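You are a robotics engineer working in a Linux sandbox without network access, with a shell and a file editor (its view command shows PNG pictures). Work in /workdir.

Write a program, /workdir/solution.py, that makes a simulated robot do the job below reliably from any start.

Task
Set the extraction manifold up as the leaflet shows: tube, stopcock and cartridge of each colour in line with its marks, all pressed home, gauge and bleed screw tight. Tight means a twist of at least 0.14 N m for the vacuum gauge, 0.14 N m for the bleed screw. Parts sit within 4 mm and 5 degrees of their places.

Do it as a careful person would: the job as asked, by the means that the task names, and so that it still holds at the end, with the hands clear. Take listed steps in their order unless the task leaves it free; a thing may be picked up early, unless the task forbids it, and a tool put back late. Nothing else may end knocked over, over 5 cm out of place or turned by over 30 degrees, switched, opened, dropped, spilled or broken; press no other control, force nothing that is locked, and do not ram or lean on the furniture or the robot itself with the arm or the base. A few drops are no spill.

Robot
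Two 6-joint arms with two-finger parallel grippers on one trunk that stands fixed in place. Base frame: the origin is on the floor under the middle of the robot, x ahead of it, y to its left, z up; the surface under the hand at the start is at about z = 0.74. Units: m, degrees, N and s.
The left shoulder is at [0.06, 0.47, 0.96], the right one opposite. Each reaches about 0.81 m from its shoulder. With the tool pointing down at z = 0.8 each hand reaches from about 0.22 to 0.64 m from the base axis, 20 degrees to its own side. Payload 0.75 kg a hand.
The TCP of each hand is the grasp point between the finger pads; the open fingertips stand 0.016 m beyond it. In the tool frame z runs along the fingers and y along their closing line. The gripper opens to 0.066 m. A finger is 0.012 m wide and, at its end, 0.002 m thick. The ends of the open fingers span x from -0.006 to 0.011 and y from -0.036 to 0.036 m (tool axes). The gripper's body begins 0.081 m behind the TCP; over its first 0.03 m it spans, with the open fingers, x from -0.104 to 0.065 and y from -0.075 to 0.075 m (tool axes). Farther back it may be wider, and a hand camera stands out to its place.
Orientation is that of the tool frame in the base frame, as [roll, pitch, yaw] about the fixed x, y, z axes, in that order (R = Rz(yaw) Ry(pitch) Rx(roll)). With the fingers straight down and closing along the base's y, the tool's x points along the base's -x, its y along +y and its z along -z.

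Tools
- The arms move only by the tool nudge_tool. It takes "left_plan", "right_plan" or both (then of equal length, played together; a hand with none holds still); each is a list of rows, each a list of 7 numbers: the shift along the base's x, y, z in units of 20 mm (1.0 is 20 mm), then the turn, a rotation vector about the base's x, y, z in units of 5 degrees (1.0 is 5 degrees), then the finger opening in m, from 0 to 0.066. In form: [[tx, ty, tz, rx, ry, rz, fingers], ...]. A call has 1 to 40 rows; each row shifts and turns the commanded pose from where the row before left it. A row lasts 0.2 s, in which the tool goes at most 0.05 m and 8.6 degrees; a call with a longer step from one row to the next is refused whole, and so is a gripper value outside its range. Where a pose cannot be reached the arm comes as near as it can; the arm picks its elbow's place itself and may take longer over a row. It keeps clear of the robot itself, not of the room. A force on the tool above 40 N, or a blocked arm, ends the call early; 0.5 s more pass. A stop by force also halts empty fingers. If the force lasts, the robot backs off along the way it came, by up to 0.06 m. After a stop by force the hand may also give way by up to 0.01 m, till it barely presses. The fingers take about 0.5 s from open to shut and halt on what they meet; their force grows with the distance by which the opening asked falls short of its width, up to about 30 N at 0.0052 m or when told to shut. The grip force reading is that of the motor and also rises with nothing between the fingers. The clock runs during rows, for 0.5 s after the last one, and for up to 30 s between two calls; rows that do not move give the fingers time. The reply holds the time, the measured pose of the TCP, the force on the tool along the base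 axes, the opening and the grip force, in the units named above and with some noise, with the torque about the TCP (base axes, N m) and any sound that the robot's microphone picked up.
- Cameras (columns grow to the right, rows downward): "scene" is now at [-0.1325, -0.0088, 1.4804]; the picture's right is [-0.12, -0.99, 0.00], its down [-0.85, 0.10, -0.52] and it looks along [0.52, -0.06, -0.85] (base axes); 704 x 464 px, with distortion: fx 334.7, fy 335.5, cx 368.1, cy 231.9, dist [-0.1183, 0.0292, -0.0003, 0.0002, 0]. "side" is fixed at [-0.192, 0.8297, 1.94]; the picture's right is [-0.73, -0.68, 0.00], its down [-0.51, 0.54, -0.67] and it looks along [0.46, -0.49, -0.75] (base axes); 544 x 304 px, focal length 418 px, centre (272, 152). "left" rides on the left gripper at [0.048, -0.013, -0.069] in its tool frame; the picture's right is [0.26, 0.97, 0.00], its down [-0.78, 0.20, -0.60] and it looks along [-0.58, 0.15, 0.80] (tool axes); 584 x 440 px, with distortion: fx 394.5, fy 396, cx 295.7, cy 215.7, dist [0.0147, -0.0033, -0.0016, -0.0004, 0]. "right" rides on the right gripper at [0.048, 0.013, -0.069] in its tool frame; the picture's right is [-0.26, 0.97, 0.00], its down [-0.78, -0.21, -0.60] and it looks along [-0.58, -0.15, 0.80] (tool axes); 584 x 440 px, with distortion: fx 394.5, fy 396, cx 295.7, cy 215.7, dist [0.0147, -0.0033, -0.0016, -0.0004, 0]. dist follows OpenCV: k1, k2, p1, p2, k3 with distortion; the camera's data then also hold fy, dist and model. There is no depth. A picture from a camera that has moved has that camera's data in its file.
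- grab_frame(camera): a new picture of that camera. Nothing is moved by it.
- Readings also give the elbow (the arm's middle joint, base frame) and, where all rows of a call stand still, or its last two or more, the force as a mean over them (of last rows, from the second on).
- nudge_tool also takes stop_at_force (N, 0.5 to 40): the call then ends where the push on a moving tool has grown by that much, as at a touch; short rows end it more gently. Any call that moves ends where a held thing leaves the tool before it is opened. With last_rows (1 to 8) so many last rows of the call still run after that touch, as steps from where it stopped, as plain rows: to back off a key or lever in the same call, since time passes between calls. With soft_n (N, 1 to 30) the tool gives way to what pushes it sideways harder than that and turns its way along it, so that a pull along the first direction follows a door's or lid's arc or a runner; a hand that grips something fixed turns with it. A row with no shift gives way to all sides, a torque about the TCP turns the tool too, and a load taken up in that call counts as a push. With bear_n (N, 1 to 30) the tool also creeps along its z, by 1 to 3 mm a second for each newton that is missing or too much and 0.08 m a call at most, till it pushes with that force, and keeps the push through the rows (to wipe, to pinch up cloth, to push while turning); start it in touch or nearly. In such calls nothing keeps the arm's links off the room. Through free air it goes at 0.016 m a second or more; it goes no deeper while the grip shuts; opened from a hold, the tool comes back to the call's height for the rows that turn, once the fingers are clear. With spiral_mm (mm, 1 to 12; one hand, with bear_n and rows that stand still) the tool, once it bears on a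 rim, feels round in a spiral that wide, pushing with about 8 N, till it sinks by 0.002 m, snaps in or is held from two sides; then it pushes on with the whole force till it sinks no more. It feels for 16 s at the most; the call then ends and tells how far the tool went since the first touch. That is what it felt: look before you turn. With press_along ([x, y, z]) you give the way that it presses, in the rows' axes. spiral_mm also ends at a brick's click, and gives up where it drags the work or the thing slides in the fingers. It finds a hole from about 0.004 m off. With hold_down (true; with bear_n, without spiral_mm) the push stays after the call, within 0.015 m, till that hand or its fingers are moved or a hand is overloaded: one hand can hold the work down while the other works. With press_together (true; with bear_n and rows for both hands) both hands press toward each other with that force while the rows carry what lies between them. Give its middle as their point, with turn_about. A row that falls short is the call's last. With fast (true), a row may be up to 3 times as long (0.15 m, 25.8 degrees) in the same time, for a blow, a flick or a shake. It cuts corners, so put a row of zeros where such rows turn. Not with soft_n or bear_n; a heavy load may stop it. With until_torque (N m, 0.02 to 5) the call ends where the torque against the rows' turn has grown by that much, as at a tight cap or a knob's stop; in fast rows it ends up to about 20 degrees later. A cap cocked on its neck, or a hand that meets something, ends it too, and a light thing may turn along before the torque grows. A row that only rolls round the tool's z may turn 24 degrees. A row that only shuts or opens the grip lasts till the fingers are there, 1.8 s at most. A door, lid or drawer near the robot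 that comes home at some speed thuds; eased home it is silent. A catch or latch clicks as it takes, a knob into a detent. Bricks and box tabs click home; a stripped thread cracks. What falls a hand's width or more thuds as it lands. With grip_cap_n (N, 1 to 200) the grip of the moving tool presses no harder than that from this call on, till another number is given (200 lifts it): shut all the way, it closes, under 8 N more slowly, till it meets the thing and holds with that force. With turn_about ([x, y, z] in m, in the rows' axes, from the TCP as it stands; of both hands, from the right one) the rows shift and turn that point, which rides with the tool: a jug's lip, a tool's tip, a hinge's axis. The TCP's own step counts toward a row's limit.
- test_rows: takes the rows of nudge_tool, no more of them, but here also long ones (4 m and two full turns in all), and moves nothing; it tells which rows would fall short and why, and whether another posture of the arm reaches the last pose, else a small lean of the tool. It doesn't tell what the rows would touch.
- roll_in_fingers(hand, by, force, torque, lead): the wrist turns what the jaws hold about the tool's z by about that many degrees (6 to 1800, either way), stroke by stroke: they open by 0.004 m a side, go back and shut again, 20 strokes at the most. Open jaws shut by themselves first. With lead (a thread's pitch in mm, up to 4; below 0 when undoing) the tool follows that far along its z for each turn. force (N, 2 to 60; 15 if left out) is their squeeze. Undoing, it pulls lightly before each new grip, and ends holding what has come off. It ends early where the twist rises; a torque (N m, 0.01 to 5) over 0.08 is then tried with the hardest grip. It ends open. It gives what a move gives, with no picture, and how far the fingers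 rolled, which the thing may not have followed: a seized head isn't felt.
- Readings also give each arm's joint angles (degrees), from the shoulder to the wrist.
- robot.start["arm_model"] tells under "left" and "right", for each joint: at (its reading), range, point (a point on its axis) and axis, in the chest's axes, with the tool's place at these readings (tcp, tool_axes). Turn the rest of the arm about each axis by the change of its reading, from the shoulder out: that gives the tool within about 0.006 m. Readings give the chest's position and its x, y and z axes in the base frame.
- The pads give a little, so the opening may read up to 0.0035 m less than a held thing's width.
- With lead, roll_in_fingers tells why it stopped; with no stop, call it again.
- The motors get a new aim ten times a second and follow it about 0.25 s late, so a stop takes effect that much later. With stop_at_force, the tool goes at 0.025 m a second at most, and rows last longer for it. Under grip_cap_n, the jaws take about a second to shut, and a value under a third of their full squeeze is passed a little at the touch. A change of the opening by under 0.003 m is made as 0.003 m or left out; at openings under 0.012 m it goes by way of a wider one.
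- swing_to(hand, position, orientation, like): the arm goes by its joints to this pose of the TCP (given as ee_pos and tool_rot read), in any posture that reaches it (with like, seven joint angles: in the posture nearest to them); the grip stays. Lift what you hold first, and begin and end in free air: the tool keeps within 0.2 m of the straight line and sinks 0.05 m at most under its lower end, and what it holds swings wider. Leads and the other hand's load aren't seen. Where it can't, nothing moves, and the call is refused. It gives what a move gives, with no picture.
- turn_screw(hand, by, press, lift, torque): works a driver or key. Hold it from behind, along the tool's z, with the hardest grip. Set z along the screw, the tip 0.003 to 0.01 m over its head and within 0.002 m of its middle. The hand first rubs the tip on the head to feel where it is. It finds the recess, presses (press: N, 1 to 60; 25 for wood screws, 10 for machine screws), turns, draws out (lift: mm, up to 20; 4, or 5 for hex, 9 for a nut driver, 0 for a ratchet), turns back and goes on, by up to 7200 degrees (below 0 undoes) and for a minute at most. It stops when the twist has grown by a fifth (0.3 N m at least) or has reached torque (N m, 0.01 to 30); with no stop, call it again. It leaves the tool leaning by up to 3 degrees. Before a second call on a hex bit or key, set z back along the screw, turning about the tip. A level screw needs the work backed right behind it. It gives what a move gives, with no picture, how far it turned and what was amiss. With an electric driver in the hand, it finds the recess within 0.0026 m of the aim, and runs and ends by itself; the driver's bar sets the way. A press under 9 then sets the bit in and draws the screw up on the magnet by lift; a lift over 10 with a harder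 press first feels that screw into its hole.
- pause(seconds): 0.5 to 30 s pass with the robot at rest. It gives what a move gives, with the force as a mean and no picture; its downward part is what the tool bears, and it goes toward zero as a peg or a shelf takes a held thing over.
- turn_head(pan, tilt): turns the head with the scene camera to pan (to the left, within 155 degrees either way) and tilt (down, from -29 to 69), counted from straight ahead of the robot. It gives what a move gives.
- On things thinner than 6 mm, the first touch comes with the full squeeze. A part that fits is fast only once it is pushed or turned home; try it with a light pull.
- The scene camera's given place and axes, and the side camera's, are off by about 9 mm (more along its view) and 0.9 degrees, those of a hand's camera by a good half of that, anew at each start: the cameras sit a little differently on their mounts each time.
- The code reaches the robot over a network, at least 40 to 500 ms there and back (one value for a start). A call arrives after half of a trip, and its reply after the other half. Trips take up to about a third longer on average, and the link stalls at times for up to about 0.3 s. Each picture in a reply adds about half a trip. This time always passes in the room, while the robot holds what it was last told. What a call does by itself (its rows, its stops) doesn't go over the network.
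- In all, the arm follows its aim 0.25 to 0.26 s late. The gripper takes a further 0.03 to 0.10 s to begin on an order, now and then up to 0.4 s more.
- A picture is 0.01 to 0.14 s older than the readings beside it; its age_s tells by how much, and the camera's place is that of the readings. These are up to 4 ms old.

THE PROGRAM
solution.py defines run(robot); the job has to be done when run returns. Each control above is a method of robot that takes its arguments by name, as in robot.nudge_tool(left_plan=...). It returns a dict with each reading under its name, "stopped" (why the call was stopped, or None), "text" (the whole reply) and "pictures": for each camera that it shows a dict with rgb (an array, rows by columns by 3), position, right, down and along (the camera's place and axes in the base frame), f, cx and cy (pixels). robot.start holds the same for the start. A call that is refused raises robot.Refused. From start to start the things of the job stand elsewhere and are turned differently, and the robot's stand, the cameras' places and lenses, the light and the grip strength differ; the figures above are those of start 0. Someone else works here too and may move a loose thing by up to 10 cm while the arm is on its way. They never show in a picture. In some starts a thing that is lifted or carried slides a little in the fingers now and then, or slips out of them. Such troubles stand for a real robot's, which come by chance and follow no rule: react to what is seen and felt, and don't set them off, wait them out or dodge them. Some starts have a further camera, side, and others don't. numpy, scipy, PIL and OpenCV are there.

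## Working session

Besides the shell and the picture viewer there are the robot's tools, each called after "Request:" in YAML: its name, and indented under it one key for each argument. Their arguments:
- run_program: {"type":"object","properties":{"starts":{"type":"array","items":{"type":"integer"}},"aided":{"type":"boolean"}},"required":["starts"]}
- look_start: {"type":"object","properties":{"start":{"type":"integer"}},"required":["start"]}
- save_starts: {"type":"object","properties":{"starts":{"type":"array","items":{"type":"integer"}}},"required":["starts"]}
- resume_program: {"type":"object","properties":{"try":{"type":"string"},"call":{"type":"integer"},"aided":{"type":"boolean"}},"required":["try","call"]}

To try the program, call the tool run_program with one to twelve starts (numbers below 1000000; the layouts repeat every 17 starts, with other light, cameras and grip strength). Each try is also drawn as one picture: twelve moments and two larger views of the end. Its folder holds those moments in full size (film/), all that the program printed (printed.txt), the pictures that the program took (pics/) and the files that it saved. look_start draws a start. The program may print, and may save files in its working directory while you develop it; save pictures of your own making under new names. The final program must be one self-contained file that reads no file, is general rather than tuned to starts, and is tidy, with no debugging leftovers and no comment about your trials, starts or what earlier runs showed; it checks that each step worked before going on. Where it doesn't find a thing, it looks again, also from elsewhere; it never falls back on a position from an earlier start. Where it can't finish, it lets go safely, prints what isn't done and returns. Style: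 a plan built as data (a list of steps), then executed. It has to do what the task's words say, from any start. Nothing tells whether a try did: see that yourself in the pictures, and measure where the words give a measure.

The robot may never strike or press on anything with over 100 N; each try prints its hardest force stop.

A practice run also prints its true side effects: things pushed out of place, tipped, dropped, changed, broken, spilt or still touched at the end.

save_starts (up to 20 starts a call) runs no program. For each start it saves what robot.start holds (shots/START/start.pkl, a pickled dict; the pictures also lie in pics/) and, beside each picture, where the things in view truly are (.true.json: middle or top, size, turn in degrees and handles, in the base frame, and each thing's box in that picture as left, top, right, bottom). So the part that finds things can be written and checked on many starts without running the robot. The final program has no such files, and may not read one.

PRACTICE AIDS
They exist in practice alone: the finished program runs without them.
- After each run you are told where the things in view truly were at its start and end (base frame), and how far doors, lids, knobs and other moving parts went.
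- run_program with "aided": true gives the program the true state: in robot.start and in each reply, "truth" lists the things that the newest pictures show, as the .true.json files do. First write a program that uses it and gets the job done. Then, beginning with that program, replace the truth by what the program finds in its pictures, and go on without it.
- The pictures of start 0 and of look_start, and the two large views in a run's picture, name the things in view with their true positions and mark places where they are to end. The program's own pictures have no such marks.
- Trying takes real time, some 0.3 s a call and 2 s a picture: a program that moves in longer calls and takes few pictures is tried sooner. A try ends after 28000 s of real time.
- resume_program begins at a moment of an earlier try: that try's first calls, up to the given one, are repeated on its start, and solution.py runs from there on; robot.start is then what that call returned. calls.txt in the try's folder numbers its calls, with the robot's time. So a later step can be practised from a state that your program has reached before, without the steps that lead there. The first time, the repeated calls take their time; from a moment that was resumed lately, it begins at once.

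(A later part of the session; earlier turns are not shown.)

```bash
cd /workdir/dev; cat p10_fitter.py
```

```text
# ----------------------------------------------------------------------------------------------
# Fetching and fitting
# ----------------------------------------------------------------------------------------------

# One way to do an errand: the thing's pose in its source's and its target's axes, and the tool's in its own.
Choice = namedtuple("Choice", "cost hand errand start seat grip")
# The stages of a push fit: how deep it must be by then and how far it must have sunk since the first touch
# (mm), and the force (N) that is tried next. After these, the fingertips press on its top.
STAGES, TOP_PRESSES = ((0.7, -9, 10), (0.7, -9, 16), (2.5, 0.6, 21), (3, 1, 26), (3, 1.5, 0)), (22, 27, 32)
# Where a part is set down in search of its hole, one try after the other (mm ahead and to the left).
PECKS = ((0, 0), (-1.2, 0), (0, 1.2), (0, -1.2), (1.2, 0), (-1.8, 1.8), (-1.8, -1.8), (-2.8, 0))
# The twist (N m, beyond the wrist's friction) that ends a stroke, that is aimed at, and that will do.
SNUG, TIGHT, TIGHT_ENOUGH = 0.15, 0.24, 0.17
# The camera looks forward past the fingertips, so it sees more of what is below from a little way back.
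STEP_BACK = pose((20 * MM, 0, -5 * MM))


class Fitter(Hand):
    """A hand that takes things from their places and fits them."""

    choice, tried = None, ()

    def send(self, aims, **options):
        stopped = super().send(aims, **options)
        if self.load and not self.opening and not self.holds(HANDLING[self.choice.errand.kind].width):
            errand, self.load, self.choice = self.choice.errand, None, None
            log('AT', fmt(self.tool)); truth(errand.name)  #D
            self.bench.lose(errand.source, errand.part, self.tool[:3, 3])
            raise Trouble(f"the {errand.name} has slipped out of the fingers")
        return stopped

    def cost_at(self, tool, opening, rise=0.04, least=-np.inf):
        """What it costs to come down to a pose with the fingers open; infinite if the arm cannot, or if
        the hand has less room than the least."""
        cost = max(self.strain(tool), self.strain(lift(rise) @ tool))
        for height in (0, 0.012, 0.025, 0.04):
            if np.isfinite(cost):
                gap = self.clearance([lift(height) @ tool], hand_points(opening))
                cost += 0.5 * ramp(gap, 6 * MM, -2 * MM) ** 2 if gap > least else np.inf
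        return cost

    def best_turn(self, errand, thing, place, grip, rise):
        """What it costs to hold the errand's thing at a place on another, and that place turned as is best."""
        if not errand.part and thing is errand.target:
            return max(self.strain(lift(height) @ thing.frame @ place @ grip) for height in (0, rise)), place
        directed, stowed = bool(HANDLING[errand.kind].headings), thing is errand.target and thing.is_rack
        options = []
        for angle in range(-180, 180, 15) if stowed or not directed else (0,):
            turned = place @ planar(0, 0, angle)
            cost = self.cost_at(thing.frame @ turned @ grip, opening_for(errand.kind), rise, -MM if stowed else -np.inf)
            options.append((cost + directed * stowed * abs(angle) / 400, turned))
        return min(options, key=lambda option: option[0])

    def best_seat(self, errand, grip):
        return self.best_turn(errand, errand.target, errand.seat, grip, errand.entry + HOVER / 2)

    def choose(self, errand):
        """The best way for this hand to do an errand."""
        choices, start = [], errand.start
        with errand.source.lacking(errand.part):
            for grip, awkward in grips_for(errand.kind):
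                awkward += 0.08 * sum(np.allclose(grip, c.grip) for c in self.tried if c.errand.name == errand.name)
                fetch, turned = self.best_turn(errand, errand.source, start, grip, 0.04)
                fit, seat = self.best_seat(errand, grip)
                choices.append(Choice(awkward + fetch + fit, self, errand, turned, seat, grip))
        return min(choices, key=lambda choice: choice.cost)

    def approach(self, thing, goal, focus, heights, point):
        """Comes down toward the pose goal() by the given heights over it, with a look at the thing from each."""
        def vantage():
            return self.vantage(lift(heights[0]) @ goal(), apply(thing.frame, focus))

        self.travel(vantage()[0])
        self.look(thing, focus, first=True)
        self.line_up(thing, lambda: lift(heights[1]) @ goal(), focus, point, 4 * MM, vantage()[1])
        self.line_up(thing, lambda: lift(heights[2]) @ goal(), focus, point, 1.3 * MM)

    def line_up(self, thing, goal, focus, point, within, *way):
        """Moves and looks by turns until a point of the tool is where the pose goal() puts it."""
        for attempt in range(5):
            self.go(*way[attempt:], goal(), within=within, step=10 * MM, point=point)
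            self.look(thing, focus)
            if self.miss(goal(), point) < within * (1 + 0.3 * attempt):
                return
            if self.resting and attempt:
                break
        raise Trouble(f"the {self.side} hand does not get into line with the {thing.name}")

    def holds(self, width):
        return abs(self.width + 1.5 * MM - width * MM) < 3 * MM

    def close_on(self, name, width):
        opening = self.opening
        self.grip(0)
        if not self.holds(width):
            self.grip(opening)
            raise Trouble(f"the {name} is not between the fingers")

    def rise(self, height=0.05):
        self.go(self.within_reach(lift(height) @ self.tool), step=10 * MM, within=12 * MM)

    def lower(self, target):
        """Goes gently down to a pose that something may keep it from."""
        self.glide(target, step=5 * MM, free=False)

    def let_go(self, opening, height=0.05):
        self.grip(opening)
        self.load = self.choice = None
        self.rise(height)

    def fetch(self, choice):
        errand, source, handling = choice.errand, choice.errand.source, HANDLING[choice.errand.kind]
        focus = apply(choice.start @ choice.grip, PAD)
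        self.opening, self.tried = opening_for(errand.kind, choice.start), (*self.tried, choice)
        self.approach(source, lambda: source.frame @ choice.start @ choice.grip, focus, (0.065, 0.035, 0), PAD)
        grip = inverse(self.tool) @ source.frame @ choice.start
        try:
            self.close_on(errand.name, handling.width)
        except Trouble:
            self.bench.lose(source, errand.part, self.tool[:3, 3])
            raise
        if errand.part:
            model = Model(part_solids(errand.part))
            del source.holds[errand.part]
        else:
            model, source.frame = source.model, None
        self.load, self.choice = Load(model, grip, grip), choice
        self.rise()
        self.regard_load(self.picture())

    def set_down(self, frame):
        """Sets the load down anyhow; it is a stray until it has been looked at."""
        errand = self.choice.errand
        log('SPOT', fmt(frame))  #D
        self.travel(lift(0.025) @ frame @ inverse(self.load.grip))
        self.regard_load(self.picture())
        self.lower(lift(-2 * MM) @ frame @ inverse(self.load.grip))
        self.ease()
        self.bench.lose(errand.source, errand.part, frame[:3, 3])
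        self.let_go(opening_for(errand.kind))

    def put_back(self):
        """Gets rid of the load: a part goes back to where it was, the carrier or the lid to the side of the bench."""
        errand, start = self.choice.errand, self.choice.start
        if errand.source.is_rack:
            self.choice = self.choice._replace(errand=errand._replace(target=errand.source, seat=start))
            self.insert(errand.source, start)
        else:
            self.set_down(errand.source.frame if errand.part else free_spot(self.bench, self, inverse(self.load.grip)))

    def load_over(self, frame):
        """How high the load is over the given pose."""
        self.regard_load(self.picture())
        log('load', fmt(inverse(frame) @ self.tool @ self.load.grip), 'slid', fmt(self.choice.grip @ self.load.grip))  #D
        return (self.tool @ self.load.grip - frame)[2, 3]

    def insert(self, target, seat):
        """Lowers the part in the hand into its hole, makes it fast there as its kind needs, and leaves it."""
        errand, shift = self.choice.errand, PECKS[0]
        enter = self.snap_in if errand.kind in BANDS else self.thread_in
        if errand.kind == "tube" or target.is_rack:
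            enter = self.slide_in
        mouth, heights = seat[:3, 3] + UP * errand.entry, errand.entry + np.array([HOVER, 15 * MM, 4 * MM])

        def goal():
            tool = target.frame @ seat @ inverse(self.load.grip)
            return pose(apply(planar(0, 0, heading_of(tool)), np.r_[shift, 0] * MM)) @ tool

        self.approach(target, goal, mouth, heights, self.load.grip[:3, 3])
        self.snapped = False
        for shift in PECKS:
            if shift != PECKS[0]:
                self.line_up(target, lambda: lift(heights[2]) @ goal(), mouth, self.load.grip[:3, 3], 1.3 * MM)
            log('over', shift, fmt(inverse(target.frame @ seat) @ self.tool @ self.load.grip)); rel(target.name, errand.name)  #D
            if enter(errand, seat, goal()):
                break
        else:
            raise Trouble(f"the {errand.name} does not go into its hole")
        rel(target.name, errand.name)  #D
        target.holds[errand.part] = seat_of(errand.part, seat)
        self.let_go(opening_for(errand.kind), 0.025)
        if self.check_part(target, errand.part) is None:
            self.travel(self.vantage(self.tool, apply(target.frame, mouth))[0])
            if self.check_part(target, errand.part) is None:
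                self.bench.lose(target, errand.part, apply(target.frame, mouth))
                raise Trouble(f"the {errand.name} has not stayed in its place")
        rel(target.name, errand.name)  #D
        if enter == self.snap_in and not self.snapped:
            self.press_top(target, errand.part)
        self.rise(0.025)

    def slide_in(self, errand, seat, goal):
        """Lowers a loose fit through its mouth and down to its seat; tells whether it got there."""
        for height, allowed in ((max(errand.entry - 12 * MM, 0), errand.entry - 4 * MM), (-1.5 * MM, 4.5 * MM)):
            self.lower(lift(height) @ goal)
            if self.load_over(errand.target.frame @ seat) > allowed:
                self.lower(lift(errand.entry + 5 * MM) @ goal)
                return False
        self.ease()
        return True

    def snap_in(self, errand, seat, goal):
        """Sets a push fit on its hole; if it enters, presses it upright, harder and harder until it snaps home.
        Tells whether it has entered."""
        target, depths = errand.target, []
        self.push(lift(errand.entry - 2 * MM) @ goal, 5)
        for deep, sunk, force in STAGES:
            if self.snapped:
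                break
            self.glance(target, seat[:3, 3] + UP * errand.entry)
            height = (self.tool @ self.load.grip - target.frame @ seat)[2, 3]
            log('load', fmt(inverse(target.frame @ seat) @ self.tool @ self.load.grip), 'slid', fmt(self.choice.grip @ self.load.grip)); rel(target.name, errand.name)  #D
            depths.append((errand.entry - height) / MM)
            entered = depths[-1] > min(4.5, max(deep, depths[0] + sunk))
            if not entered and not self.tug(target, seat):
                return False
            if force:
                self.push(lift(height) @ target.frame @ seat @ inverse(self.load.grip), force)
                log('PUSH', force, self.snapped)  #D
        self.ease()
        return True

    def thread_in(self, errand, seat, goal):
        """Sets a screw on its hole and gives it a short turn; tells whether the thread has caught."""
        self.lower(lift(-3 * MM) @ goal)
        self.load_over(errand.target.frame @ seat)  #D
        axis = pose((errand.target.frame @ seat)[:3, 3])
        self.lower(axis @ planar(0, 0, -25) @ inverse(axis) @ lift(-3 * MM) @ goal)
        caught = self.tug(errand.target, seat)
        if caught:
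            self.ease()
        return caught

    def tug(self, target, seat):
        """Pulls the part up out of its hole. If its target is seen to come along instead, it sets both down
        again and returns True."""
        before, stood = self.tool, self.tool @ self.load.grip
        for height in (10 * MM, 15 * MM, 20 * MM):
            self.lower(lift(height) @ before)
            picture, risen = self.picture(), (self.tool - before)[2, 3]
            self.regard_load(picture)
            fit = Fit(picture, target.model, self.scene(target.model), lift(risen / 2) @ target.frame,
                      (1, 1, 5, 1.3, 1.3, 0.5), seat[:3, 3], (24, 8, 4))
            log('TUG', 'risen %.1f lid %.1f' % (risen * 1e3, risen * 500 + fit.change[2] * 1e3), fmt(inverse(fit.frame @ seat) @ self.tool @ self.load.grip))  #D
            if fit.support > 0.4 and risen / 2 + fit.change[2] > max(2 * MM, risen / 3):
                break
            if fit.support <= 0.4 or (self.tool @ self.load.grip - fit.frame @ seat)[2, 3] > self.choice.errand.entry + 2 * MM:
                return False
        self.push(stood @ inverse(self.load.grip), 5)
        return True

    def press_top(self, lid, part):
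        """Presses a push fit that stands in its hole home with the tips of the shut fingers."""
        top = apply(lid.seat(part), UP * Model(part_solids(part)).corners[:, 2].max())
        tilt = 180 - lean_of(self.tool)
        tips = np.array([3.5 + min(tilt, 5), 0, 16]) * MM
        rotation = self.tool[:3, :3]

        def goal():
            return pose(apply(lid.frame, top), rotation) @ pose(-tips)

        self.go(lift(0.015) @ goal(), step=10 * MM, within=4 * MM)
        self.grip(0)
        for force in TOP_PRESSES:
            self.line_up(lid, lambda: lift(5 * MM) @ goal(), top, tips, 1.3 * MM)
            self.push(goal(), force)
            log('TOP', force, self.snapped, (self.tool - goal())[:3, 3].round(4) * 1e3)  #D
            if self.snapped:
                break
        self.rise(0.015)
        self.grip(opening_for(part.kind))
        if not self.snapped:
            raise Trouble(f"the {part.colour} {part.kind} does not snap home")

    def check_part(self, thing, part):
        """How a part stands to its seat; None if it is not seen there."""
        seat = thing.seat(part)
        with thing.lacking(part):
            picture = self.glance(thing, seat[:3, 3]).matches.picture
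            fit = Fit(picture, Model(part_solids(part)), self.scene(None), thing.frame @ seat, (1, 1, 4, 2, 2, 8),
                      searches=(24, 10, 6, 4))
        log('CHECK', part.kind, fmt(inverse(thing.frame @ seat) @ fit.frame), 's%.2f' % fit.support)  #D
        return inverse(thing.frame @ seat) @ fit.frame if fit.support > 0.35 else None

    def tighten(self, lid, part):
        """Turns a screw that stands in its thread, stroke by stroke, until it is tight."""
        handling, x = HANDLING[part.kind], lid.holds[part][0]
        heading = self.bearing(apply(lid.frame, (x * MM, 0, 0))) + 80 - yaw_of(lid.frame)
        grip = tool_pose(UP * (handling.height + 5) * MM, heading)

        def goal():
            return lid.frame @ lid.seat(part) @ grip

        self.opening, frictions, nips = handling.opening * MM, [], 0
        self.approach(lid, goal, apply(lid.seat(part), UP * 0.03), (0.06, 0.03, 0), PAD)
        for _ in range(24):
            self.close_on(part.kind, handling.width)
            stopped, twist = self.roll(range(4, 161, 4), force=2, until_torque=SNUG)
            friction = np.median(frictions or [0.06])
            log('STROKE %.2f' % twist, 'z%.1f' % lid.holds[part][1], bool(stopped))  #D
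            if stopped or twist > friction + SNUG:
                tight = self.nip(friction) > TIGHT_ENOUGH
            else:
                tight, frictions = False, frictions + [twist]
            self.grip(handling.opening * MM)
            self.go(goal(), within=2.5 * MM)
            off = self.check_part(lid, part)
            if off is not None:
                lid.holds[part] = (x, lid.holds[part][1] + 0.7 * off[2, 3] / MM)
            if tight and lid.holds[part][1] < THREAD_END + 2.5:
                lid.holds[part] = (x, THREAD_END)
                return self.rise()
            nips += tight
            if nips > 2:
                break
            if self.miss(goal()) > 1.7 * MM:
                self.go(goal(), within=1.7 * MM)
        raise Trouble(f"the {part.kind} does not come tight in its seat")

    def nip(self, friction):
        """Turns on in small steps; returns the twist that the screw has taken."""
        twists = [self.roll([3] * 3)[1] - friction]
        while len(twists) < 9 and np.mean(twists[-2:]) < TIGHT or len(twists) < 2:
            twists.append(self.roll([3] * 3)[1] - friction)
        log('NIP', np.round(twists, 2), 'friction %.2f' % friction)  #D
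        return np.mean(twists[-2:])

    def limb(self, tool):
        """Points along the gripper and the forearm."""
        body, wrist = apply(tool, [-UP * 0.09, -UP * self.linkage.hand])
        return np.vstack([np.linspace(body, wrist, 4), np.linspace(wrist, self.linkage.shoulder + UP * 0.25, 8)])

    def viewpoints(self, thing, height, distances, shunned=None):
        """Poses from which all of a thing shows, the best first; they keep away from the shunned points."""
        place, rated = thing.frame[:3, 3] + UP * height, []
        for swing, tilt, distance in product(range(-60, 61, 20), (30, 20, 10), distances):
            heading = self.bearing(place) + swing
            view = self.view(place, heading, tilt, distance)
            cost = self.strain(view) + abs(swing) / 250 - tilt / 100 + distance
            cost += 0.4 * np.cos(np.radians(heading - yaw_of(thing.frame))) ** 2
            if shunned is not None and cdist(self.limb(view), shunned).min() < 0.25:
                continue
            if np.isfinite(cost):
                rated.append((cost, heading, view))
        while rated:
            _, heading, view = min(rated, key=lambda rating: rating[0])
            rated = [rating for rating in rated if abs(rating[1] - heading) > 1]
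            yield view

    def seek(self, thing, manner=FIRST_LOOK):
        """Where a thing is, from a view of all of it."""
        if not self.load:
            self.opening = WIDEST
        for view in islice(self.viewpoints(thing, 0.04, (0.3, 0.34)), 3):
            self.travel(view, within=10 * MM)
            fit = self.find(self.picture(), thing, manner=manner)
            if fit:
                return fit.frame
        raise Lost(thing)

    def inspect(self, thing):
        self.settle(thing, self.seek(thing))

    def overlooks(self, place, distance, swings):
        """Poses from which a place shows from one side after the other."""
        for swing in swings:
            rated = []
            for tilt in (-15, 0, 15, 30):
                view = self.view(place, self.bearing(place) + swing, tilt, distance)
                for _ in range(15):
                    if self.clearance([view], hand_points(WIDEST)) < 0.04:
                        view = lift(0.01) @ view
                rated.append((self.strain(view) + abs(tilt - 15) / 100, view))
            cost, view = min(rated, key=lambda rating: rating[0])
            if np.isfinite(cost):
                yield view

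    def surplus(self, place):
        """What shows from here beyond the map, which is first brought up to date round a place."""
        picture = self.picture()
        for thing in self.bench.things:
            if thing is thing.stack[-1] and thing is not self.bench.leaflet and np.linalg.norm(thing.frame[:3, 3] - place) < 0.2:
                fit = Fit(picture, thing.model, self.scene(thing.model), thing.frame, **FIRST_LOOK)
                if sound(fit):
                    thing.move_to(fit.frame)
        return Surplus(picture, self.scene(None), self.bench)

    def watch(self, holder, tank, earlier):
        """From where it is, sees how the other hand's load stands to the tank, and places the tank on the
        map by that. Returns where it sees the tank, which it may have seen from here before, or None."""
        picture, (model, grip, _) = self.picture(), holder.load
        grasp, rim = fingers(holder.width), UP * TANK_RIM * MM
        load = Fit(picture, model, self.scene(None) + [(grasp, holder.tool)], holder.tool @ grip,
                   (5, 5, 5, 1.5, 1.5, 2), inverse(grip)[:3, 3], (20, 8, 4))
        if not sound(load):
            return None
        others = [(model, load.frame), (grasp, load.frame @ inverse(grip))]
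        fit = earlier is not None and Fit(picture, tank.model, self.scene(tank.model) + others, earlier, pivot=rim, **NEXT_LOOK)
        if not (fit and sound(fit)):
            fit = self.find(picture, tank, rim, FIRST_LOOK, others)
        if fit: log('link', (load.change[:3] * 1e3).round(1), 'rel', fmt(inverse(fit.frame) @ load.frame)); rel('tank', holder.choice.errand.kind)  #D
        if fit and holder.settle(tank, holder.tool @ grip @ inverse(load.frame) @ fit.frame, rim) > MOVED:
            raise Moved("the tank has moved")
        return fit and fit.frame

    def shift_tank(self, tank, wall, frames):
        """Takes the open tank by a wall and carries it, just off the bench, through the frames."""
        frames = [tank.frame] + frames[1:]
        grips = [held_at((wall.x, wall.y, WALL_HEIGHT), wall.heading, tilt) for tilt in np.linspace(0, wall.tilt, 5)]
        grip = min(grips, key=lambda grip: 0.1 * (1 + grip[2, 2]) / 0.25 + max(
            stretch_cost(self.stretch(lift(0.02) @ frame @ grip)) for frame in frames))
        self.opening = 26 * MM
        self.travel(self.within_reach(lift(0.06) @ tank.frame @ grip @ STEP_BACK))
        marker = tank.stack[-1]
        fit = Fit(self.picture(), marker.model, self.scene(marker.model), marker.frame, **FIRST_LOOK)
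        if fit.support < 0.5 or self.settle(marker, fit.frame) > MOVED:
            raise Lost(marker)
        self.go(lift(0.025) @ tank.frame @ grip, step=10 * MM, within=3 * MM)
        self.go(tank.frame @ grip, step=10 * MM)
        self.close_on("tank's wall", 6.5)
        if self.glide(*[lift(0.02) @ frame @ grip for frame in frames], step=10 * MM, free=False):
            reached = self.tool @ inverse(grip)
            frames.append(planar(*reached[:2, 3], yaw_of(reached), BENCH))
        self.lower(frames[-1] @ grip)
        self.ease()
        tank.move_to(self.tool @ inverse(grip))
        self.let_go(22 * MM)
        self.inspect(tank.stack[-1])
        log('goal', fmt(frames[-1]), 'tank', fmt(tank.frame)); truth('tank')  #D
```

```bash
cd /workdir/dev; cat p12_strays.py p11_crew.py p13_run.py
```

```text
# ----------------------------------------------------------------------------------------------
# Finding a stray: a thing that has slipped out of the fingers and lies anyhow
# ----------------------------------------------------------------------------------------------

def unlikeness(seen, colours, lights):
    """How unlike (0 to 1) the seen tones are to the colours in the best of the lights."""
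    expected = tones(colours[..., None, :] * np.array(lights)[:, None])
    vivid = np.linalg.norm(expected[..., 1:], axis=-1, keepdims=True)
    grain = 0.02 * np.exp(-expected[..., :1])
    slack = np.array([0.2, 0.02, 0.03]) + np.array([0, 1, 1]) * (0.35 * vivid + grain)
    return 1 - np.exp(-(((seen[..., None, :] - expected) / slack) ** 2).sum(-1).min(-1) / 4)


class Surplus:
    """What a hand camera's picture shows that is not on the map."""

    def __init__(self, picture, scene, bench, stride=3):
        self.picture, self.scene = picture, scene
        pixels = np.dstack(np.meshgrid(*[np.arange(1, size, stride) for size in picture.size]))
        self.rays = picture.rays(pixels).reshape(*pixels.shape[:2], 3)
        self.cells = np.linalg.norm(np.cross(*np.gradient(self.rays, axis=(0, 1))), axis=2)
        self.behind = np.vstack([trace(scene, picture.eye, rays.reshape(-1, 3)).reshape(rays.shape)
                                 for rays in np.array_split(self.rays, 12)])
        self.seen = tones(picture.sample(pixels, cv2.blur(picture.colours, (stride, stride))))
        self.strange = np.min([unlikeness(self.seen, np.roll(self.behind, shift, (0, 1)), (0.65, 0.85, 1.1))
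                               for shift in product((-2, 0, 2), repeat=2)], 0)
        mapped = bench.well_inside(self.point(self.rays, BENCH))
        for thing in bench.things:
            mapped |= silhouette(picture, thing, 0)[1::stride, 1::stride]
        hidden = trace(scene[:1], picture.eye, self.rays.reshape(-1, 3))[:, 0].reshape(mapped.shape) < 1
        hidden |= silhouette(picture, bench.leaflet, 9)[1::stride, 1::stride]
        self.mapped, self.shown = mapped, cv2.dilate(hidden.astype(np.uint8), np.ones((5, 5))) == 0

    def point(self, rays, height):
        """Where rays come down to a height."""
        return self.picture.eye + rays * (height - self.picture.eye[2]) / np.minimum(rays[..., 2:], -0.1)

    def evidence(self, look):
        """For each ray, by how much a material explains the picture better than the map does. Beyond
        the edge of the bench only vivid materials tell."""
        colours = look[3] * np.array(look[:3]) + (1 - look[3]) * self.behind
        gain = self.strange - unlikeness(self.seen, colours, (0.45, 0.7, 1.0, 1.3))
        return self.shown * np.where(self.mapped, gain, (np.ptp(look[:3]) > 0.4) * (gain - 0.3))

    def blobs(self, colour):
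        """The ray to each patch of a colour, and the solid angle that it fills; the largest first."""
        looks = ("black", "white") if colour == "black" else (colour,)
        mask = (np.max([self.evidence(LOOKS[look]) for look in looks], 0) > 0.3).astype(np.uint8)
        count, labels = cv2.connectedComponents(cv2.morphologyEx(mask, cv2.MORPH_CLOSE, np.ones((3, 3))))
        blobs = [(unit(self.rays[labels == k].mean(0)), self.cells[labels == k].sum()) for k in range(1, count)]
        return sorted([blob for blob in blobs if 4e-4 < blob[1] < 0.06], key=lambda blob: -blob[1])[:6]

    def rater(self, model, place, radius):
        """A function that rates poses of a model which keep within a radius of a place."""
        eye = self.picture.eye
        near = np.linalg.norm(np.cross(self.rays, place - eye), axis=2) < radius
        rays, gains = self.rays[near], np.array([self.evidence(look)[near] for look in model.looks])
        size = np.ptp(model.corners, axis=0)[[0, 2]].prod() / np.sum((place - eye) ** 2) / self.cells[near].mean()

        def rate(frame):
            distances = model.hits(apply(inverse(frame), eye), rays @ frame[:3, :3])[0]
            return (gains[distances.argmin(1), np.arange(len(rays))] * np.isfinite(distances.min(1))).sum() / size

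        return rate


def patches(views, colour):
    """The places at which two views both show a patch of a colour, the largest first."""
    found, eyes = [], np.array([view.picture.eye for view in views])[..., None]
    for blobs in product(*[view.blobs(colour) for view in views]):
        across = np.array([np.eye(3) - np.outer(ray, ray) for ray, _ in blobs])
        place = np.linalg.solve(across.sum(0), (across @ eyes).sum(0))
        width = min(np.sqrt(angle) * np.linalg.norm(place - eye) for (_, angle), eye in zip(blobs, eyes))
        meet = np.linalg.norm(across[0] @ (place - eyes[0])) < 2.5 * MM + 0.2 * width
        if meet and blobs[0][0] @ blobs[1][0] < 0.97 and -0.01 < place[2, 0] - BENCH < 0.24:
            found.append((width, place[:, 0]))
    return [place for _, place in sorted(found, key=lambda entry: -entry[0])]


def part_guesses(bench, views, model, mark, place):
    """Rated poses of a part with its mark near a place: in the holes that it may have fallen into, and else
    those that best explain what the views show, while it rests on something."""
    radius = np.linalg.norm(model.corners - mark, axis=1).max()
    raters, random = [view.rater(model, place, radius + 0.02) for view in views], np.random.default_rng(0)
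    skin = np.linspace(model.corners[::2], model.corners[1::2], 4).reshape(-1, 3)

    def shown(frame):
        return np.mean([rate(frame) for rate in raters])

    def rated(frame):
        gaps = bench.gaps(apply(frame, skin), 0.02)
        strain = 20 * max(gaps.min() - 2 * MM, 0) + ramp(gaps, -MM, -5 * MM).mean() + 2 * apply(frame, skin.mean(0))[2]
        return shown(frame) - strain + 2 * place[2], frame

    def climbed(best, steps):
        for step in steps:
            shift, swing = random.normal(0, step, (2, 3)) * random.integers(0, 2, (2, 3))
            moved = best[1] @ pose(mark + shift, turn(swing * (1, 1, 3) * 2 / radius)) @ pose(-mark)
            best = max(best, rated(moved), key=lambda guess: guess[0])
        return best

    guesses = [rated(pose(place + random.normal(0, (2 * MM, 2 * MM, 6 * MM)), rotation) @ pose(-mark))
               for rotation in Rotation.random(1500, random).as_matrix()]
    for count, steps in ((12, np.geomspace(5 * MM, 2 * MM, 50)), (4, np.geomspace(3 * MM, 0.7 * MM, 120))):
        seeds = []
        for guess in sorted(guesses, key=lambda guess: -guess[0]):
            if len(seeds) < count and all(lean_of(inverse(seed[1]) @ guess[1]) > 25 for seed in seeds):
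                seeds.append(guess)
        guesses = [climbed(seed, steps) for seed in seeds]
    for thing, seat in bench.holes():
        if np.linalg.norm((apply(thing.frame @ seat, mark) - place) * (1, 1, 0.4)) < 10 * MM:
            frame = max((thing.frame @ seat @ planar(0, 0, yaw) for yaw in range(0, 360, 15)), key=shown)
            guesses.append((shown(frame) + 0.2, frame))
    return guesses


def row_guesses(marks):
    """Poses of the carrier or the lid that put its row of marks, each paired with a place, at those places."""
    pairs = [(far[0] - near[0], near, here, there) for (near, here), (far, there) in product(marks, repeat=2)
             if far[0] > near[0] and abs(np.linalg.norm(there - here) - far[0] + near[0]) < 4 * MM]
    if pairs:
        _, mark, here, there = max(pairs, key=lambda pair: pair[0])
        x, y, z = unit(there - here)
        for roll in np.radians(np.arange(-105, 106, 15)):
            yield 0.0, pose(here, spin(2, np.arctan2(y, x)) @ spin(1, -np.arcsin(z)) @ spin(0, roll)) @ pose(-mark)


def make_out(bench, views):
    """The pose of the stray that two views agree on, if there is one."""
    model = bench.stray.model
    marks = [(np.array(probe[:3]) * MM, place) for probe in bench.stray.own_probes if probe[3] not in ("white", "dark")
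             for place in patches(views, probe[3])[:2]]
    guesses = (guess for mark in marks for guess in part_guesses(bench, views, model, *mark))
    best, found = 0.8 if bench.stray.holds else 0.55, None
    for rating, frame in guesses if bench.stray.holds else row_guesses(marks):
        for slack, searches in ((4, (14, 6)), (4, (6, 4)), (2, (4,))):
            fits = [Fit(view.picture, model, view.scene, frame, [slack] * 3 + [1.5 * slack] * 3, model.corners.mean(0), searches)
                    for view in views]
            frame = fits[0].moved(np.linalg.solve(sum(fit.information for fit in fits),
                                                  sum(fit.information @ fit.change for fit in fits)))
        score = np.mean([fit.support for fit in fits]) + rating
        log('GUESS %.2f' % rating, np.round([fit.support for fit in fits], 2), fmt(frame), 'lean %.0f low %.1f' % (lean_of(frame), (lowest(model, frame) - BENCH) * 1e3))  #D
        if score > best and lowest(model, frame) > BENCH - 8 * MM:
            best, found = score, frame
    return found


# How high (mm) a stray part may be taken, and by how much the tool may lean from the upright.
STRAY_HEIGHTS = {"tube": (63, 48, 25), "cartridge": (58, 46, 25), "stopcock": (31,), "gauge": (26,), "bleed screw": (23,)}
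STRAY_LEANS = (-45, -38, -28, -15, 0, 15, 28, 38, 46, 52)
# By how much (mm) the pads may stay short of a part that lies flat, and what that costs.
SHORT = ((0, 0.0), (4, 0.1), (7, 0.4))
# A way to take a stray part: the tool's heading, tilt and pose in the part's axes once the shutting fingers
# have swivelled the part into the start pose.
Pick = namedtuple("Pick", "cost hand heading tilt grip start")


def picks_for(hand, stray, swivels):
    """For each tilt, the best way for a hand to take the stray part."""
    ((kind, _),), down, best = stray.holds, -stray.frame[2, :3], {}
    tried = [choice.grip[2] for choice in hand.tried if choice.errand.source.name == stray.name]
    for heading in np.degrees(np.arctan2(down[1], down[0])) + np.arange(0, 360, 15):
        ahead, aside, below = down @ spin(2, np.radians(heading))
        for lean, height, (short, cost), swivel in product(STRAY_LEANS * int(abs(aside) < 0.52), STRAY_HEIGHTS[kind], SHORT, swivels):
            tilt = wrap(np.degrees(np.arctan2(ahead, -below)) + lean)
            grip = held_at((0, 0, height), heading, tilt) @ lift(-short * MM)
            cost += 0.1 * (lean / 40) ** 2 + 3 * aside ** 2 + (STRAY_HEIGHTS[kind][0] - height) / 60 + abs(swivel) / 50
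            cost += 0.3 * sum(np.abs(grip[2] - other).sum() < 0.15 for other in tried)
            if cost < getattr(best.get(round(tilt / 5)), "cost", np.inf):
                start = pose(UP * height * MM, turn(down * np.radians(swivel))) @ lift(-height * MM)
                cost += hand.cost_at(stray.frame @ start @ grip, opening_for(kind, start), least=0)
                if cost < getattr(best.get(round(tilt / 5)), "cost", np.inf):
                    best[round(tilt / 5)] = Pick(cost, hand, heading, tilt, grip, start)
    return list(best.values())


def stowing(bench, pick):
    """The best way to stand the stray part in its rack with a pick."""
    (part,), choices = bench.stray.holds, []
    for rack, slot in bench.slots():
        errand = Errand(part.kind, bench.stray, part, rack, slot)
        cost, seat = pick.hand.best_seat(errand, pick.grip) if -46 < pick.tilt < 58 else (np.inf, slot)
        cost += pick.cost + 0.3 * ramp(pick.tilt, 0, -45) + 0.2 * ramp(pick.tilt, 30, 58)
        choices.append(Choice(cost, pick.hand, errand, pick.start, seat, pick.grip))
    return min(choices, key=lambda choice: choice.cost)


def rests_for(bench, hands):
    """Rated poses in which the stray part could lie on the open bench, so that a hand gets it into its rack."""
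    (part,), model, rests = bench.stray.holds, bench.stray.model, []
    height = STRAY_HEIGHTS[part.kind][0]
    picks = [Pick(0, hand, heading, tilt, held_at((0, 0, height), heading, tilt) @ lift(-4 * MM), np.eye(4))
             for hand in hands for heading, tilt in ((0, 46), (180, -42))]
    onward = [choice for choice in (stowing(bench, pick) for pick in picks) if np.isfinite(choice.cost)]
    for place in product(np.arange(0.26, 0.6, 0.05), np.arange(-0.6, 0.61, 0.06), [BENCH + 0.01]):
        ring = apply(pose(place), list(product((-0.05, 0, 0.05), (-0.05, 0, 0.05), [0.015])))
        if bench.well_inside(ring).all() and bench.gaps(ring, 0.02).min() > 0.015:
            for yaw in range(0, 360, 30):
                rest = planar(*place[:2], yaw, BENCH + 0.02) @ pose(rotation=spin(1, np.pi / 2)) @ lift(-height * MM / 2)
                rests.append((min([choice.cost + choice.hand.cost_at(rest @ choice.grip, opening_for(part.kind), least=0)
                                   for choice in onward], default=np.inf), rest))
    return sorted((rest for rest in rests if np.isfinite(rest[0])), key=lambda rest: rest[0])


def rescue(bench, hands):
    """The best next move of the stray part: into its rack, or else to where it lies better."""
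    stray, (part,), choices, rests = bench.stray, bench.stray.holds, [], None
    for swivels, good in (((0,), 2.4), ((-20, 20, -40, 40, -58, 58), np.inf)):
        picks = [pick for hand in hands for pick in picks_for(hand, stray, swivels)]
        choices += [stowing(bench, pick) for pick in picks]
        for pick in picks * int(min([choice.cost for choice in choices], default=0) > 1.6):
            rests = rests_for(bench, hands) if rests is None else rests
            roll = planar(0, 0, 180 * (pick.tilt < 0) - pick.heading)
            laid = ((cost, lift(BENCH - lowest(stray.model, rest @ roll)) @ rest @ roll) for cost, rest in rests)
            for cost, rest in islice((rest for rest in laid if np.isfinite(pick.hand.strain(rest[1] @ pick.grip))), 12):
                cost += 0.7 + pick.cost + pick.hand.cost_at(rest @ pick.grip, opening_for(part.kind), least=-3 * MM)
                choices.append(Choice(cost, pick.hand, Errand(part.kind, stray, part, None, rest), pick.start, rest, pick.grip))
        if any(choice.cost < good for choice in choices):
            return min(choices, key=lambda choice: choice.cost)
    raise Trouble(f"no hand gets at the {stray.name}")
# ----------------------------------------------------------------------------------------------
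# The job
# ----------------------------------------------------------------------------------------------

PHASES = (("carrier",), ("tube",), ("lid", "gauge", "bleed screw", "stopcock", "cartridge"))
# How the carrier and the lid are threaded into the tank, one corner first and then along its walls: how far
# that corner keeps from the end and from the side and how high it is over the rim (mm), then roll and pitch.
THREADING = ((8, 5, 12, 12, 3.5), (8, 5, -8, 12, 3.5), (-6, 5, -8, 12, 3.5), (-5, 5, -8, 12, 0),
             (-4, -2, -8, 12, 0), (-3, -1, -10, 0, 0), (0, 0, -18, 0, 0))
CARRIER_DROP = 20 * MM
CRAMPED = 2.5
TRIES, TIME_LIMIT = 12, 5000


def threading(ends, sides):
    """The poses of the carrier or lid on its way in, about the pose in which it meets the rim."""
    corner = np.array([132.5 * ends, 31.5 * sides, 0]) * MM
    return [pose(corner + np.array([-ends * x, -sides * y, z]) * MM,
                 turn(np.radians([-sides * roll, ends * pitch, 0]))) @ pose(-corner) for x, y, z, roll, pitch in THREADING]


class Crew:
    """Both hands, of which one works while the other is parked."""

    def __init__(self, robot):
        self.robot, self.bench = robot, Bench(robot)
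        self.hands = [Fitter(robot, side, self.bench) for side in ("left", "right")]
        self.aside, self.mapped = [], False
        # Each new look round starts from another side.
        self.gazes, self.swings = [(0, 45), (8, 49), (-8, 42)], [-15, 75, -35, 35, -75, 15]

    def other(self, hand):
        return self.hands[1 - self.hands.index(hand)]

    @property
    def holder(self):
        return next((hand for hand in self.hands if hand.load), None)

    def engage(self, hand):
        if hand.reply["clock"] > TIME_LIMIT:
            raise Hopeless("it has taken too long")
        self.other(hand).park()
        return hand

    def nearest(self, thing):
        return min(self.hands, key=lambda hand: hand.distance(thing.frame))

    def park(self):
        for hand in self.hands:
            hand.park()

    def find_things(self):
        bench = self.bench
        self.park()
        (pan, tilt), self.gazes = self.gazes[0], self.gazes[1:] + self.gazes[:1]
        self.robot.turn_head(pan=pan, tilt=tilt)
        bench.survey()
        survey = Survey(bench, self.hands)
        sides = {thing: self.nearest(thing) for thing in (bench.lid, bench.carrier, *bench.racks)}
        for hand in map(self.engage, self.hands):
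            for thing in [thing for thing, nearest in sides.items() if nearest is hand]:
                if thing.is_rack:
                    survey.read(hand, thing)
                else:
                    survey.record(hand, thing, hand.seek(thing, ROUGH_LOOK))
            racks = [rack for rack in bench.racks if self.nearest(rack) is hand and rack not in sides]
            survey.circle(hand, min(racks or [bench.carrier, bench.lid], key=lambda thing: hand.distance(thing.frame)))
            with suppress(Lost):
                survey.record(hand, bench.tank, hand.seek(bench.tank))
        self.mapped = True
        for t in bench.things: log(t.name, fmt(t.frame))  #D

    def bring_tank(self, kind):
        """Moves the tank to where the hands reach it for a kind of errand, and for as many as can be after it.
        The carrier or the lid is set aside if it is badly in the way."""
        bench, tank, first = self.bench, self.bench.tank, [kind in phase for phase in PHASES].index(True)
        for _ in range(8):
            errands, stations = errands_for(bench), Stations(bench, self.hands)
            phases = [[errand for kind in phase for errand in errands[kind]] for phase in PHASES[first:]]
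            move = stations.next_move(phases)
            loose = [t for t in (bench.carrier, bench.lid) if t not in tank.stack + self.aside]
            if loose and move.cost > CRAMPED:
                cost, _, thing = min((stations.next_move(phases, t).cost, abs(t.frame[1, 3]), t) for t in loose)
                if cost <= move.cost - 1:
                    self.set_aside(thing)
                    continue
            if not np.isfinite(move.cost):
                raise Trouble("there is no way to bring the tank within reach")
            if move.turned:
                tank.frame = tank.frame @ planar(0, 0, 180)
            if not move.hand:
                return
            log('MOVE', move.hand.side, tuple(move.wall), fmt(move.frames[0]), fmt(move.frames[-1]))  #D
            self.engage(move.hand).shift_tank(tank, move.wall, move.frames)
        raise Trouble("the tank does not get to where the hands reach it")

    def set_aside(self, thing):
        log('ASIDE', thing.name)  #D
        choice = self.choose([Errand(thing.name, thing, None, thing, np.eye(4))])
        self.engage(choice.hand).fetch(choice)
        self.aside.append(thing)
        choice.hand.put_back()
        self.retrieve()

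    def choose(self, errands):
        """The next of the errands, which is the one for the farthest seat, and the best way to do it."""
        shoulder = self.nearest(errands[0].source).linkage.shoulder
        errand = max(errands, key=lambda e: np.linalg.norm((e.target.frame @ e.seat)[:3, 3] - shoulder))
        return min((hand.choose(errand) for hand in self.hands), key=lambda choice: choice.cost)

    def fit(self, kind):
        """Fetches and fits all things of a kind."""
        while True:
            checkpoint(self)  #D
            self.retrieve()
            holder = self.holder
            if not holder:
                errands = errands_for(self.bench)[kind]
                if not errands:
                    return
                choice = self.choose(errands)
                if not np.isfinite(choice.cost):
                    self.bring_tank(kind)
                    choice = self.choose(errands)
                log('=====', choice.errand.name, choice.hand.side, 'cost %.2f' % choice.cost, 'tilt %.0f' % (180 - lean_of(choice.grip)), 'head %.0f' % heading_of(choice.grip), 'turns %.0f %.0f' % (yaw_of(choice.start), yaw_of(choice.seat)))  #D
                if not np.isfinite(choice.cost):
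                    raise Trouble(f"no hand reaches both the {choice.errand.name} and its seat")
                holder = self.engage(choice.hand)
                holder.fetch(choice)
            self.deliver(holder)

    def deliver(self, holder):
        errand = self.engage(holder).choice.errand
        if not errand.target:
            return holder.set_down(errand.seat)
        cost, seat = holder.best_seat(errand, holder.choice.grip)
        if not np.isfinite(cost):
            holder.put_back()
        elif errand.part:
            holder.insert(errand.target, seat)
        else:
            self.put_in_tank(holder, self.other(holder))

    def put_in_tank(self, holder, watcher):
        """One hand threads the carrier or the lid into the tank, which it hides from that hand's camera.
        The other hand watches."""
        errand = holder.choice.errand
        thing, tank = errand.source, errand.target

        def at(change):
            return tank.frame @ lift(errand.entry) @ errand.seat @ change @ inverse(holder.load.grip)

        def watch(earlier):
            holder.regard_load(holder.picture())
            seen = None if watcher.parked else watcher.watch(holder, tank, earlier)
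            while seen is None:
                view = next(views, None)
                if view is None:
                    raise Lost(tank)
                watcher.travel(view, within=10 * MM)
                seen = watcher.watch(holder, tank, None)
            return seen

        way = min((threading(*corner) for corner in product((1, -1), repeat=2)), key=lambda way: holder.stretch(at(way[0])))
        views = watcher.viewpoints(tank, 0.09, (0.36, 0.4, 0.45), np.vstack([holder.limb(at(step)) for step in way]))
        watcher.opening = WIDEST
        holder.travel(holder.within_reach(at(lift(0.04))))
        seen = watch(None)
        holder.go(at(lift(0.015) @ way[0]), step=15 * MM, within=4 * MM)
        seen = watch(seen)
        holder.go(at(way[0]), step=8 * MM, within=2 * MM)
        holder.glide(*map(at, way[1:]), step=4 * MM, free=False)
        holder.regard_load(holder.picture())
        watcher.watch(holder, tank, seen)
        drop = CARRIER_DROP if thing is self.bench.carrier else 0
        holder.lower(at(lift(drop - errand.entry)))
        if holder.load_over(tank.frame @ errand.seat) > 1.5 * drop + 8 * MM or lean_of(holder.tool @ holder.load.grip) > 4:
            raise Trouble(f"the {thing.name} does not go into the tank")
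        if not drop:
            holder.push(holder.tool, 12)
            holder.ease()
        thing.frame = tank.frame @ errand.seat
        tank.carry(thing)
        holder.let_go(holder.width + 6 * MM)
        holder.look(thing, first=True)
        rel('tank', thing.name)  #D

    def screw_in(self, part):
        lid = self.bench.lid
        self.fit(part.kind)
        place = tool_pose(apply(lid.frame @ lid.seat(part), UP * 0.03), 0)
        self.engage(min(self.hands, key=lambda hand: hand.stretch(place))).tighten(lid, part)

    def search(self):
        """Looks for the stray round its last place and then farther off, until two views agree on how it lies."""
        bench, views = self.bench, []
        places = np.array(list(product(np.arange(0.28, 0.74, 0.15), np.arange(-0.6, 0.61, 0.15), [BENCH])))
        places = sorted(places[bench.well_inside(places)], key=lambda place: np.linalg.norm(place - bench.last_seen))
        bench.stray.frame, self.swings = None, self.swings[-2:] + self.swings[:-2]
        for index, (x, y, _) in enumerate([bench.last_seen] * 2 + places):
            place = np.array([x, y, BENCH + 0.04])
            hand = sorted(self.hands, key=lambda hand: hand.distance(pose(place)))[int(index == 1)]
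            if hand.distance(pose(place)) > 0.72:
                continue
            self.engage(hand).opening = WIDEST
            for view in islice(hand.overlooks(place, 0.27 if bench.stray.holds else 0.38, self.swings), 2 if index else 3):
                hand.travel(view, within=10 * MM)
                views.append(hand.surplus(place))
                for earlier in views[-2:-5:-1]:
                    frame = make_out(bench, [earlier, views[-1]])
                    if frame is not None:
                        log('FOUND', bench.stray.name, fmt(frame), 'lean %.0f' % lean_of(frame), 'centre', apply(frame, bench.stray.model.corners.mean(0))); truth(bench.stray.name)  #D
                        return frame
        raise Hopeless(f"the {bench.stray.name} is nowhere on the bench")

    def retrieve(self):
        """Finds the stray, if there is one, and brings a small part back to its rack."""
        bench = self.bench
        for _ in range(6):
            if bench.stray and not self.holder:
                bench.take_in(self.search())
            if not bench.stray:
                return
            checkpoint(self)  #D
            if not self.holder:
                choice = rescue(bench, self.hands)
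                log('RESCUE', choice.hand.side, 'cost %.2f' % choice.cost, 'to', choice.errand.target and choice.errand.target.name, fmt(choice.seat), 'grip', fmt(choice.grip), 'tool', fmt(bench.stray.frame @ choice.grip), 'leans %.0f %.0f' % (180 - lean_of(bench.stray.frame @ choice.grip), 180 - lean_of(choice.grip)))  #D
                self.engage(choice.hand).fetch(choice)
            errand = self.holder.choice.errand
            self.deliver(self.holder)
            if errand.target:
                bench.lose(errand.target, errand.part, (errand.target.frame @ errand.seat)[:3, 3])
        raise Hopeless(f"the {bench.stray.name} cannot be brought back to its rack")

    def find_again(self, thing):
        """Looks for a thing that is not in its place, first with the scene camera and then from close by."""
        self.park()
        self.bench.locate(thing)
        free = [hand for hand in self.hands if not hand.load or hand.choice.errand.part]
        try:
            self.engage(min(free, key=lambda hand: hand.distance(thing.frame))).inspect(thing)
        except Lost:
            if self.holder or thing.stack not in ([self.bench.carrier], [self.bench.lid]):
                raise
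            self.bench.lose(thing, None, thing.frame[:3, 3])

    def get_clear(self):
        for hand in self.hands:
            if not hand.parked and hand.tool[2, 3] < BENCH + 0.25:
                hand.rise()

    def recover(self, trouble):
        """Gets the hands clear after some trouble, and finds again what was lost."""
        self.get_clear()
        if self.mapped and isinstance(trouble, Lost) and trouble.thing is not self.bench.stray:
            self.find_again(trouble.thing.stack[-1])
        self.retrieve()

    def persist(self, step, *arguments):
        """Does a step; after any trouble it puts things in order and takes the step up again."""
        trouble = None
        for _ in range(TRIES):
            try:
                if trouble:
                    self.recover(trouble)
                return step(self, *arguments)
            except (Trouble, ValueError, self.robot.Refused) as met:
                trouble = met
                print(f"Trying again: {trouble}")
        raise Hopeless(trouble)

    def give_up(self):
        """Sets down whatever is held, and takes the hands away."""
        for action in (self.get_clear, *[lambda: self.holder and self.holder.put_back()] * 2, self.get_clear, self.park):
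            with suppress(Trouble, ValueError, self.robot.Refused):
                action()


PLAN = [
    ("find the things", Crew.find_things),
    ("bring the tank within reach for the carrier", Crew.bring_tank, "carrier"),
    ("set the carrier into the tank", Crew.fit, "carrier"),
    ("bring the tank within reach for the tubes", Crew.bring_tank, "tube"),
    ("put the tubes into the carrier", Crew.fit, "tube"),
    ("bring the tank within reach for the lid and its parts", Crew.bring_tank, "lid"),
    ("put the lid on", Crew.fit, "lid"),
    ("screw the gauge in", Crew.screw_in, GAUGE),
    ("screw the bleed screw in", Crew.screw_in, BLEED),
    ("press the stopcocks home", Crew.fit, "stopcock"),
    ("press the cartridges home", Crew.fit, "cartridge"),
    ("take the hands away", Crew.park),
]
def run(robot):
    crew = Crew(robot)
    for index, (words, step, *arguments) in enumerate(PLAN):
        try:
            crew.persist(step, *arguments)
        except Hopeless as reason:
            crew.give_up()
            print(f"Giving up: {reason}. Not done:", "; ".join(words for words, *_ in PLAN[index:-1]))
            return
        print(f"Done: {words}")
```

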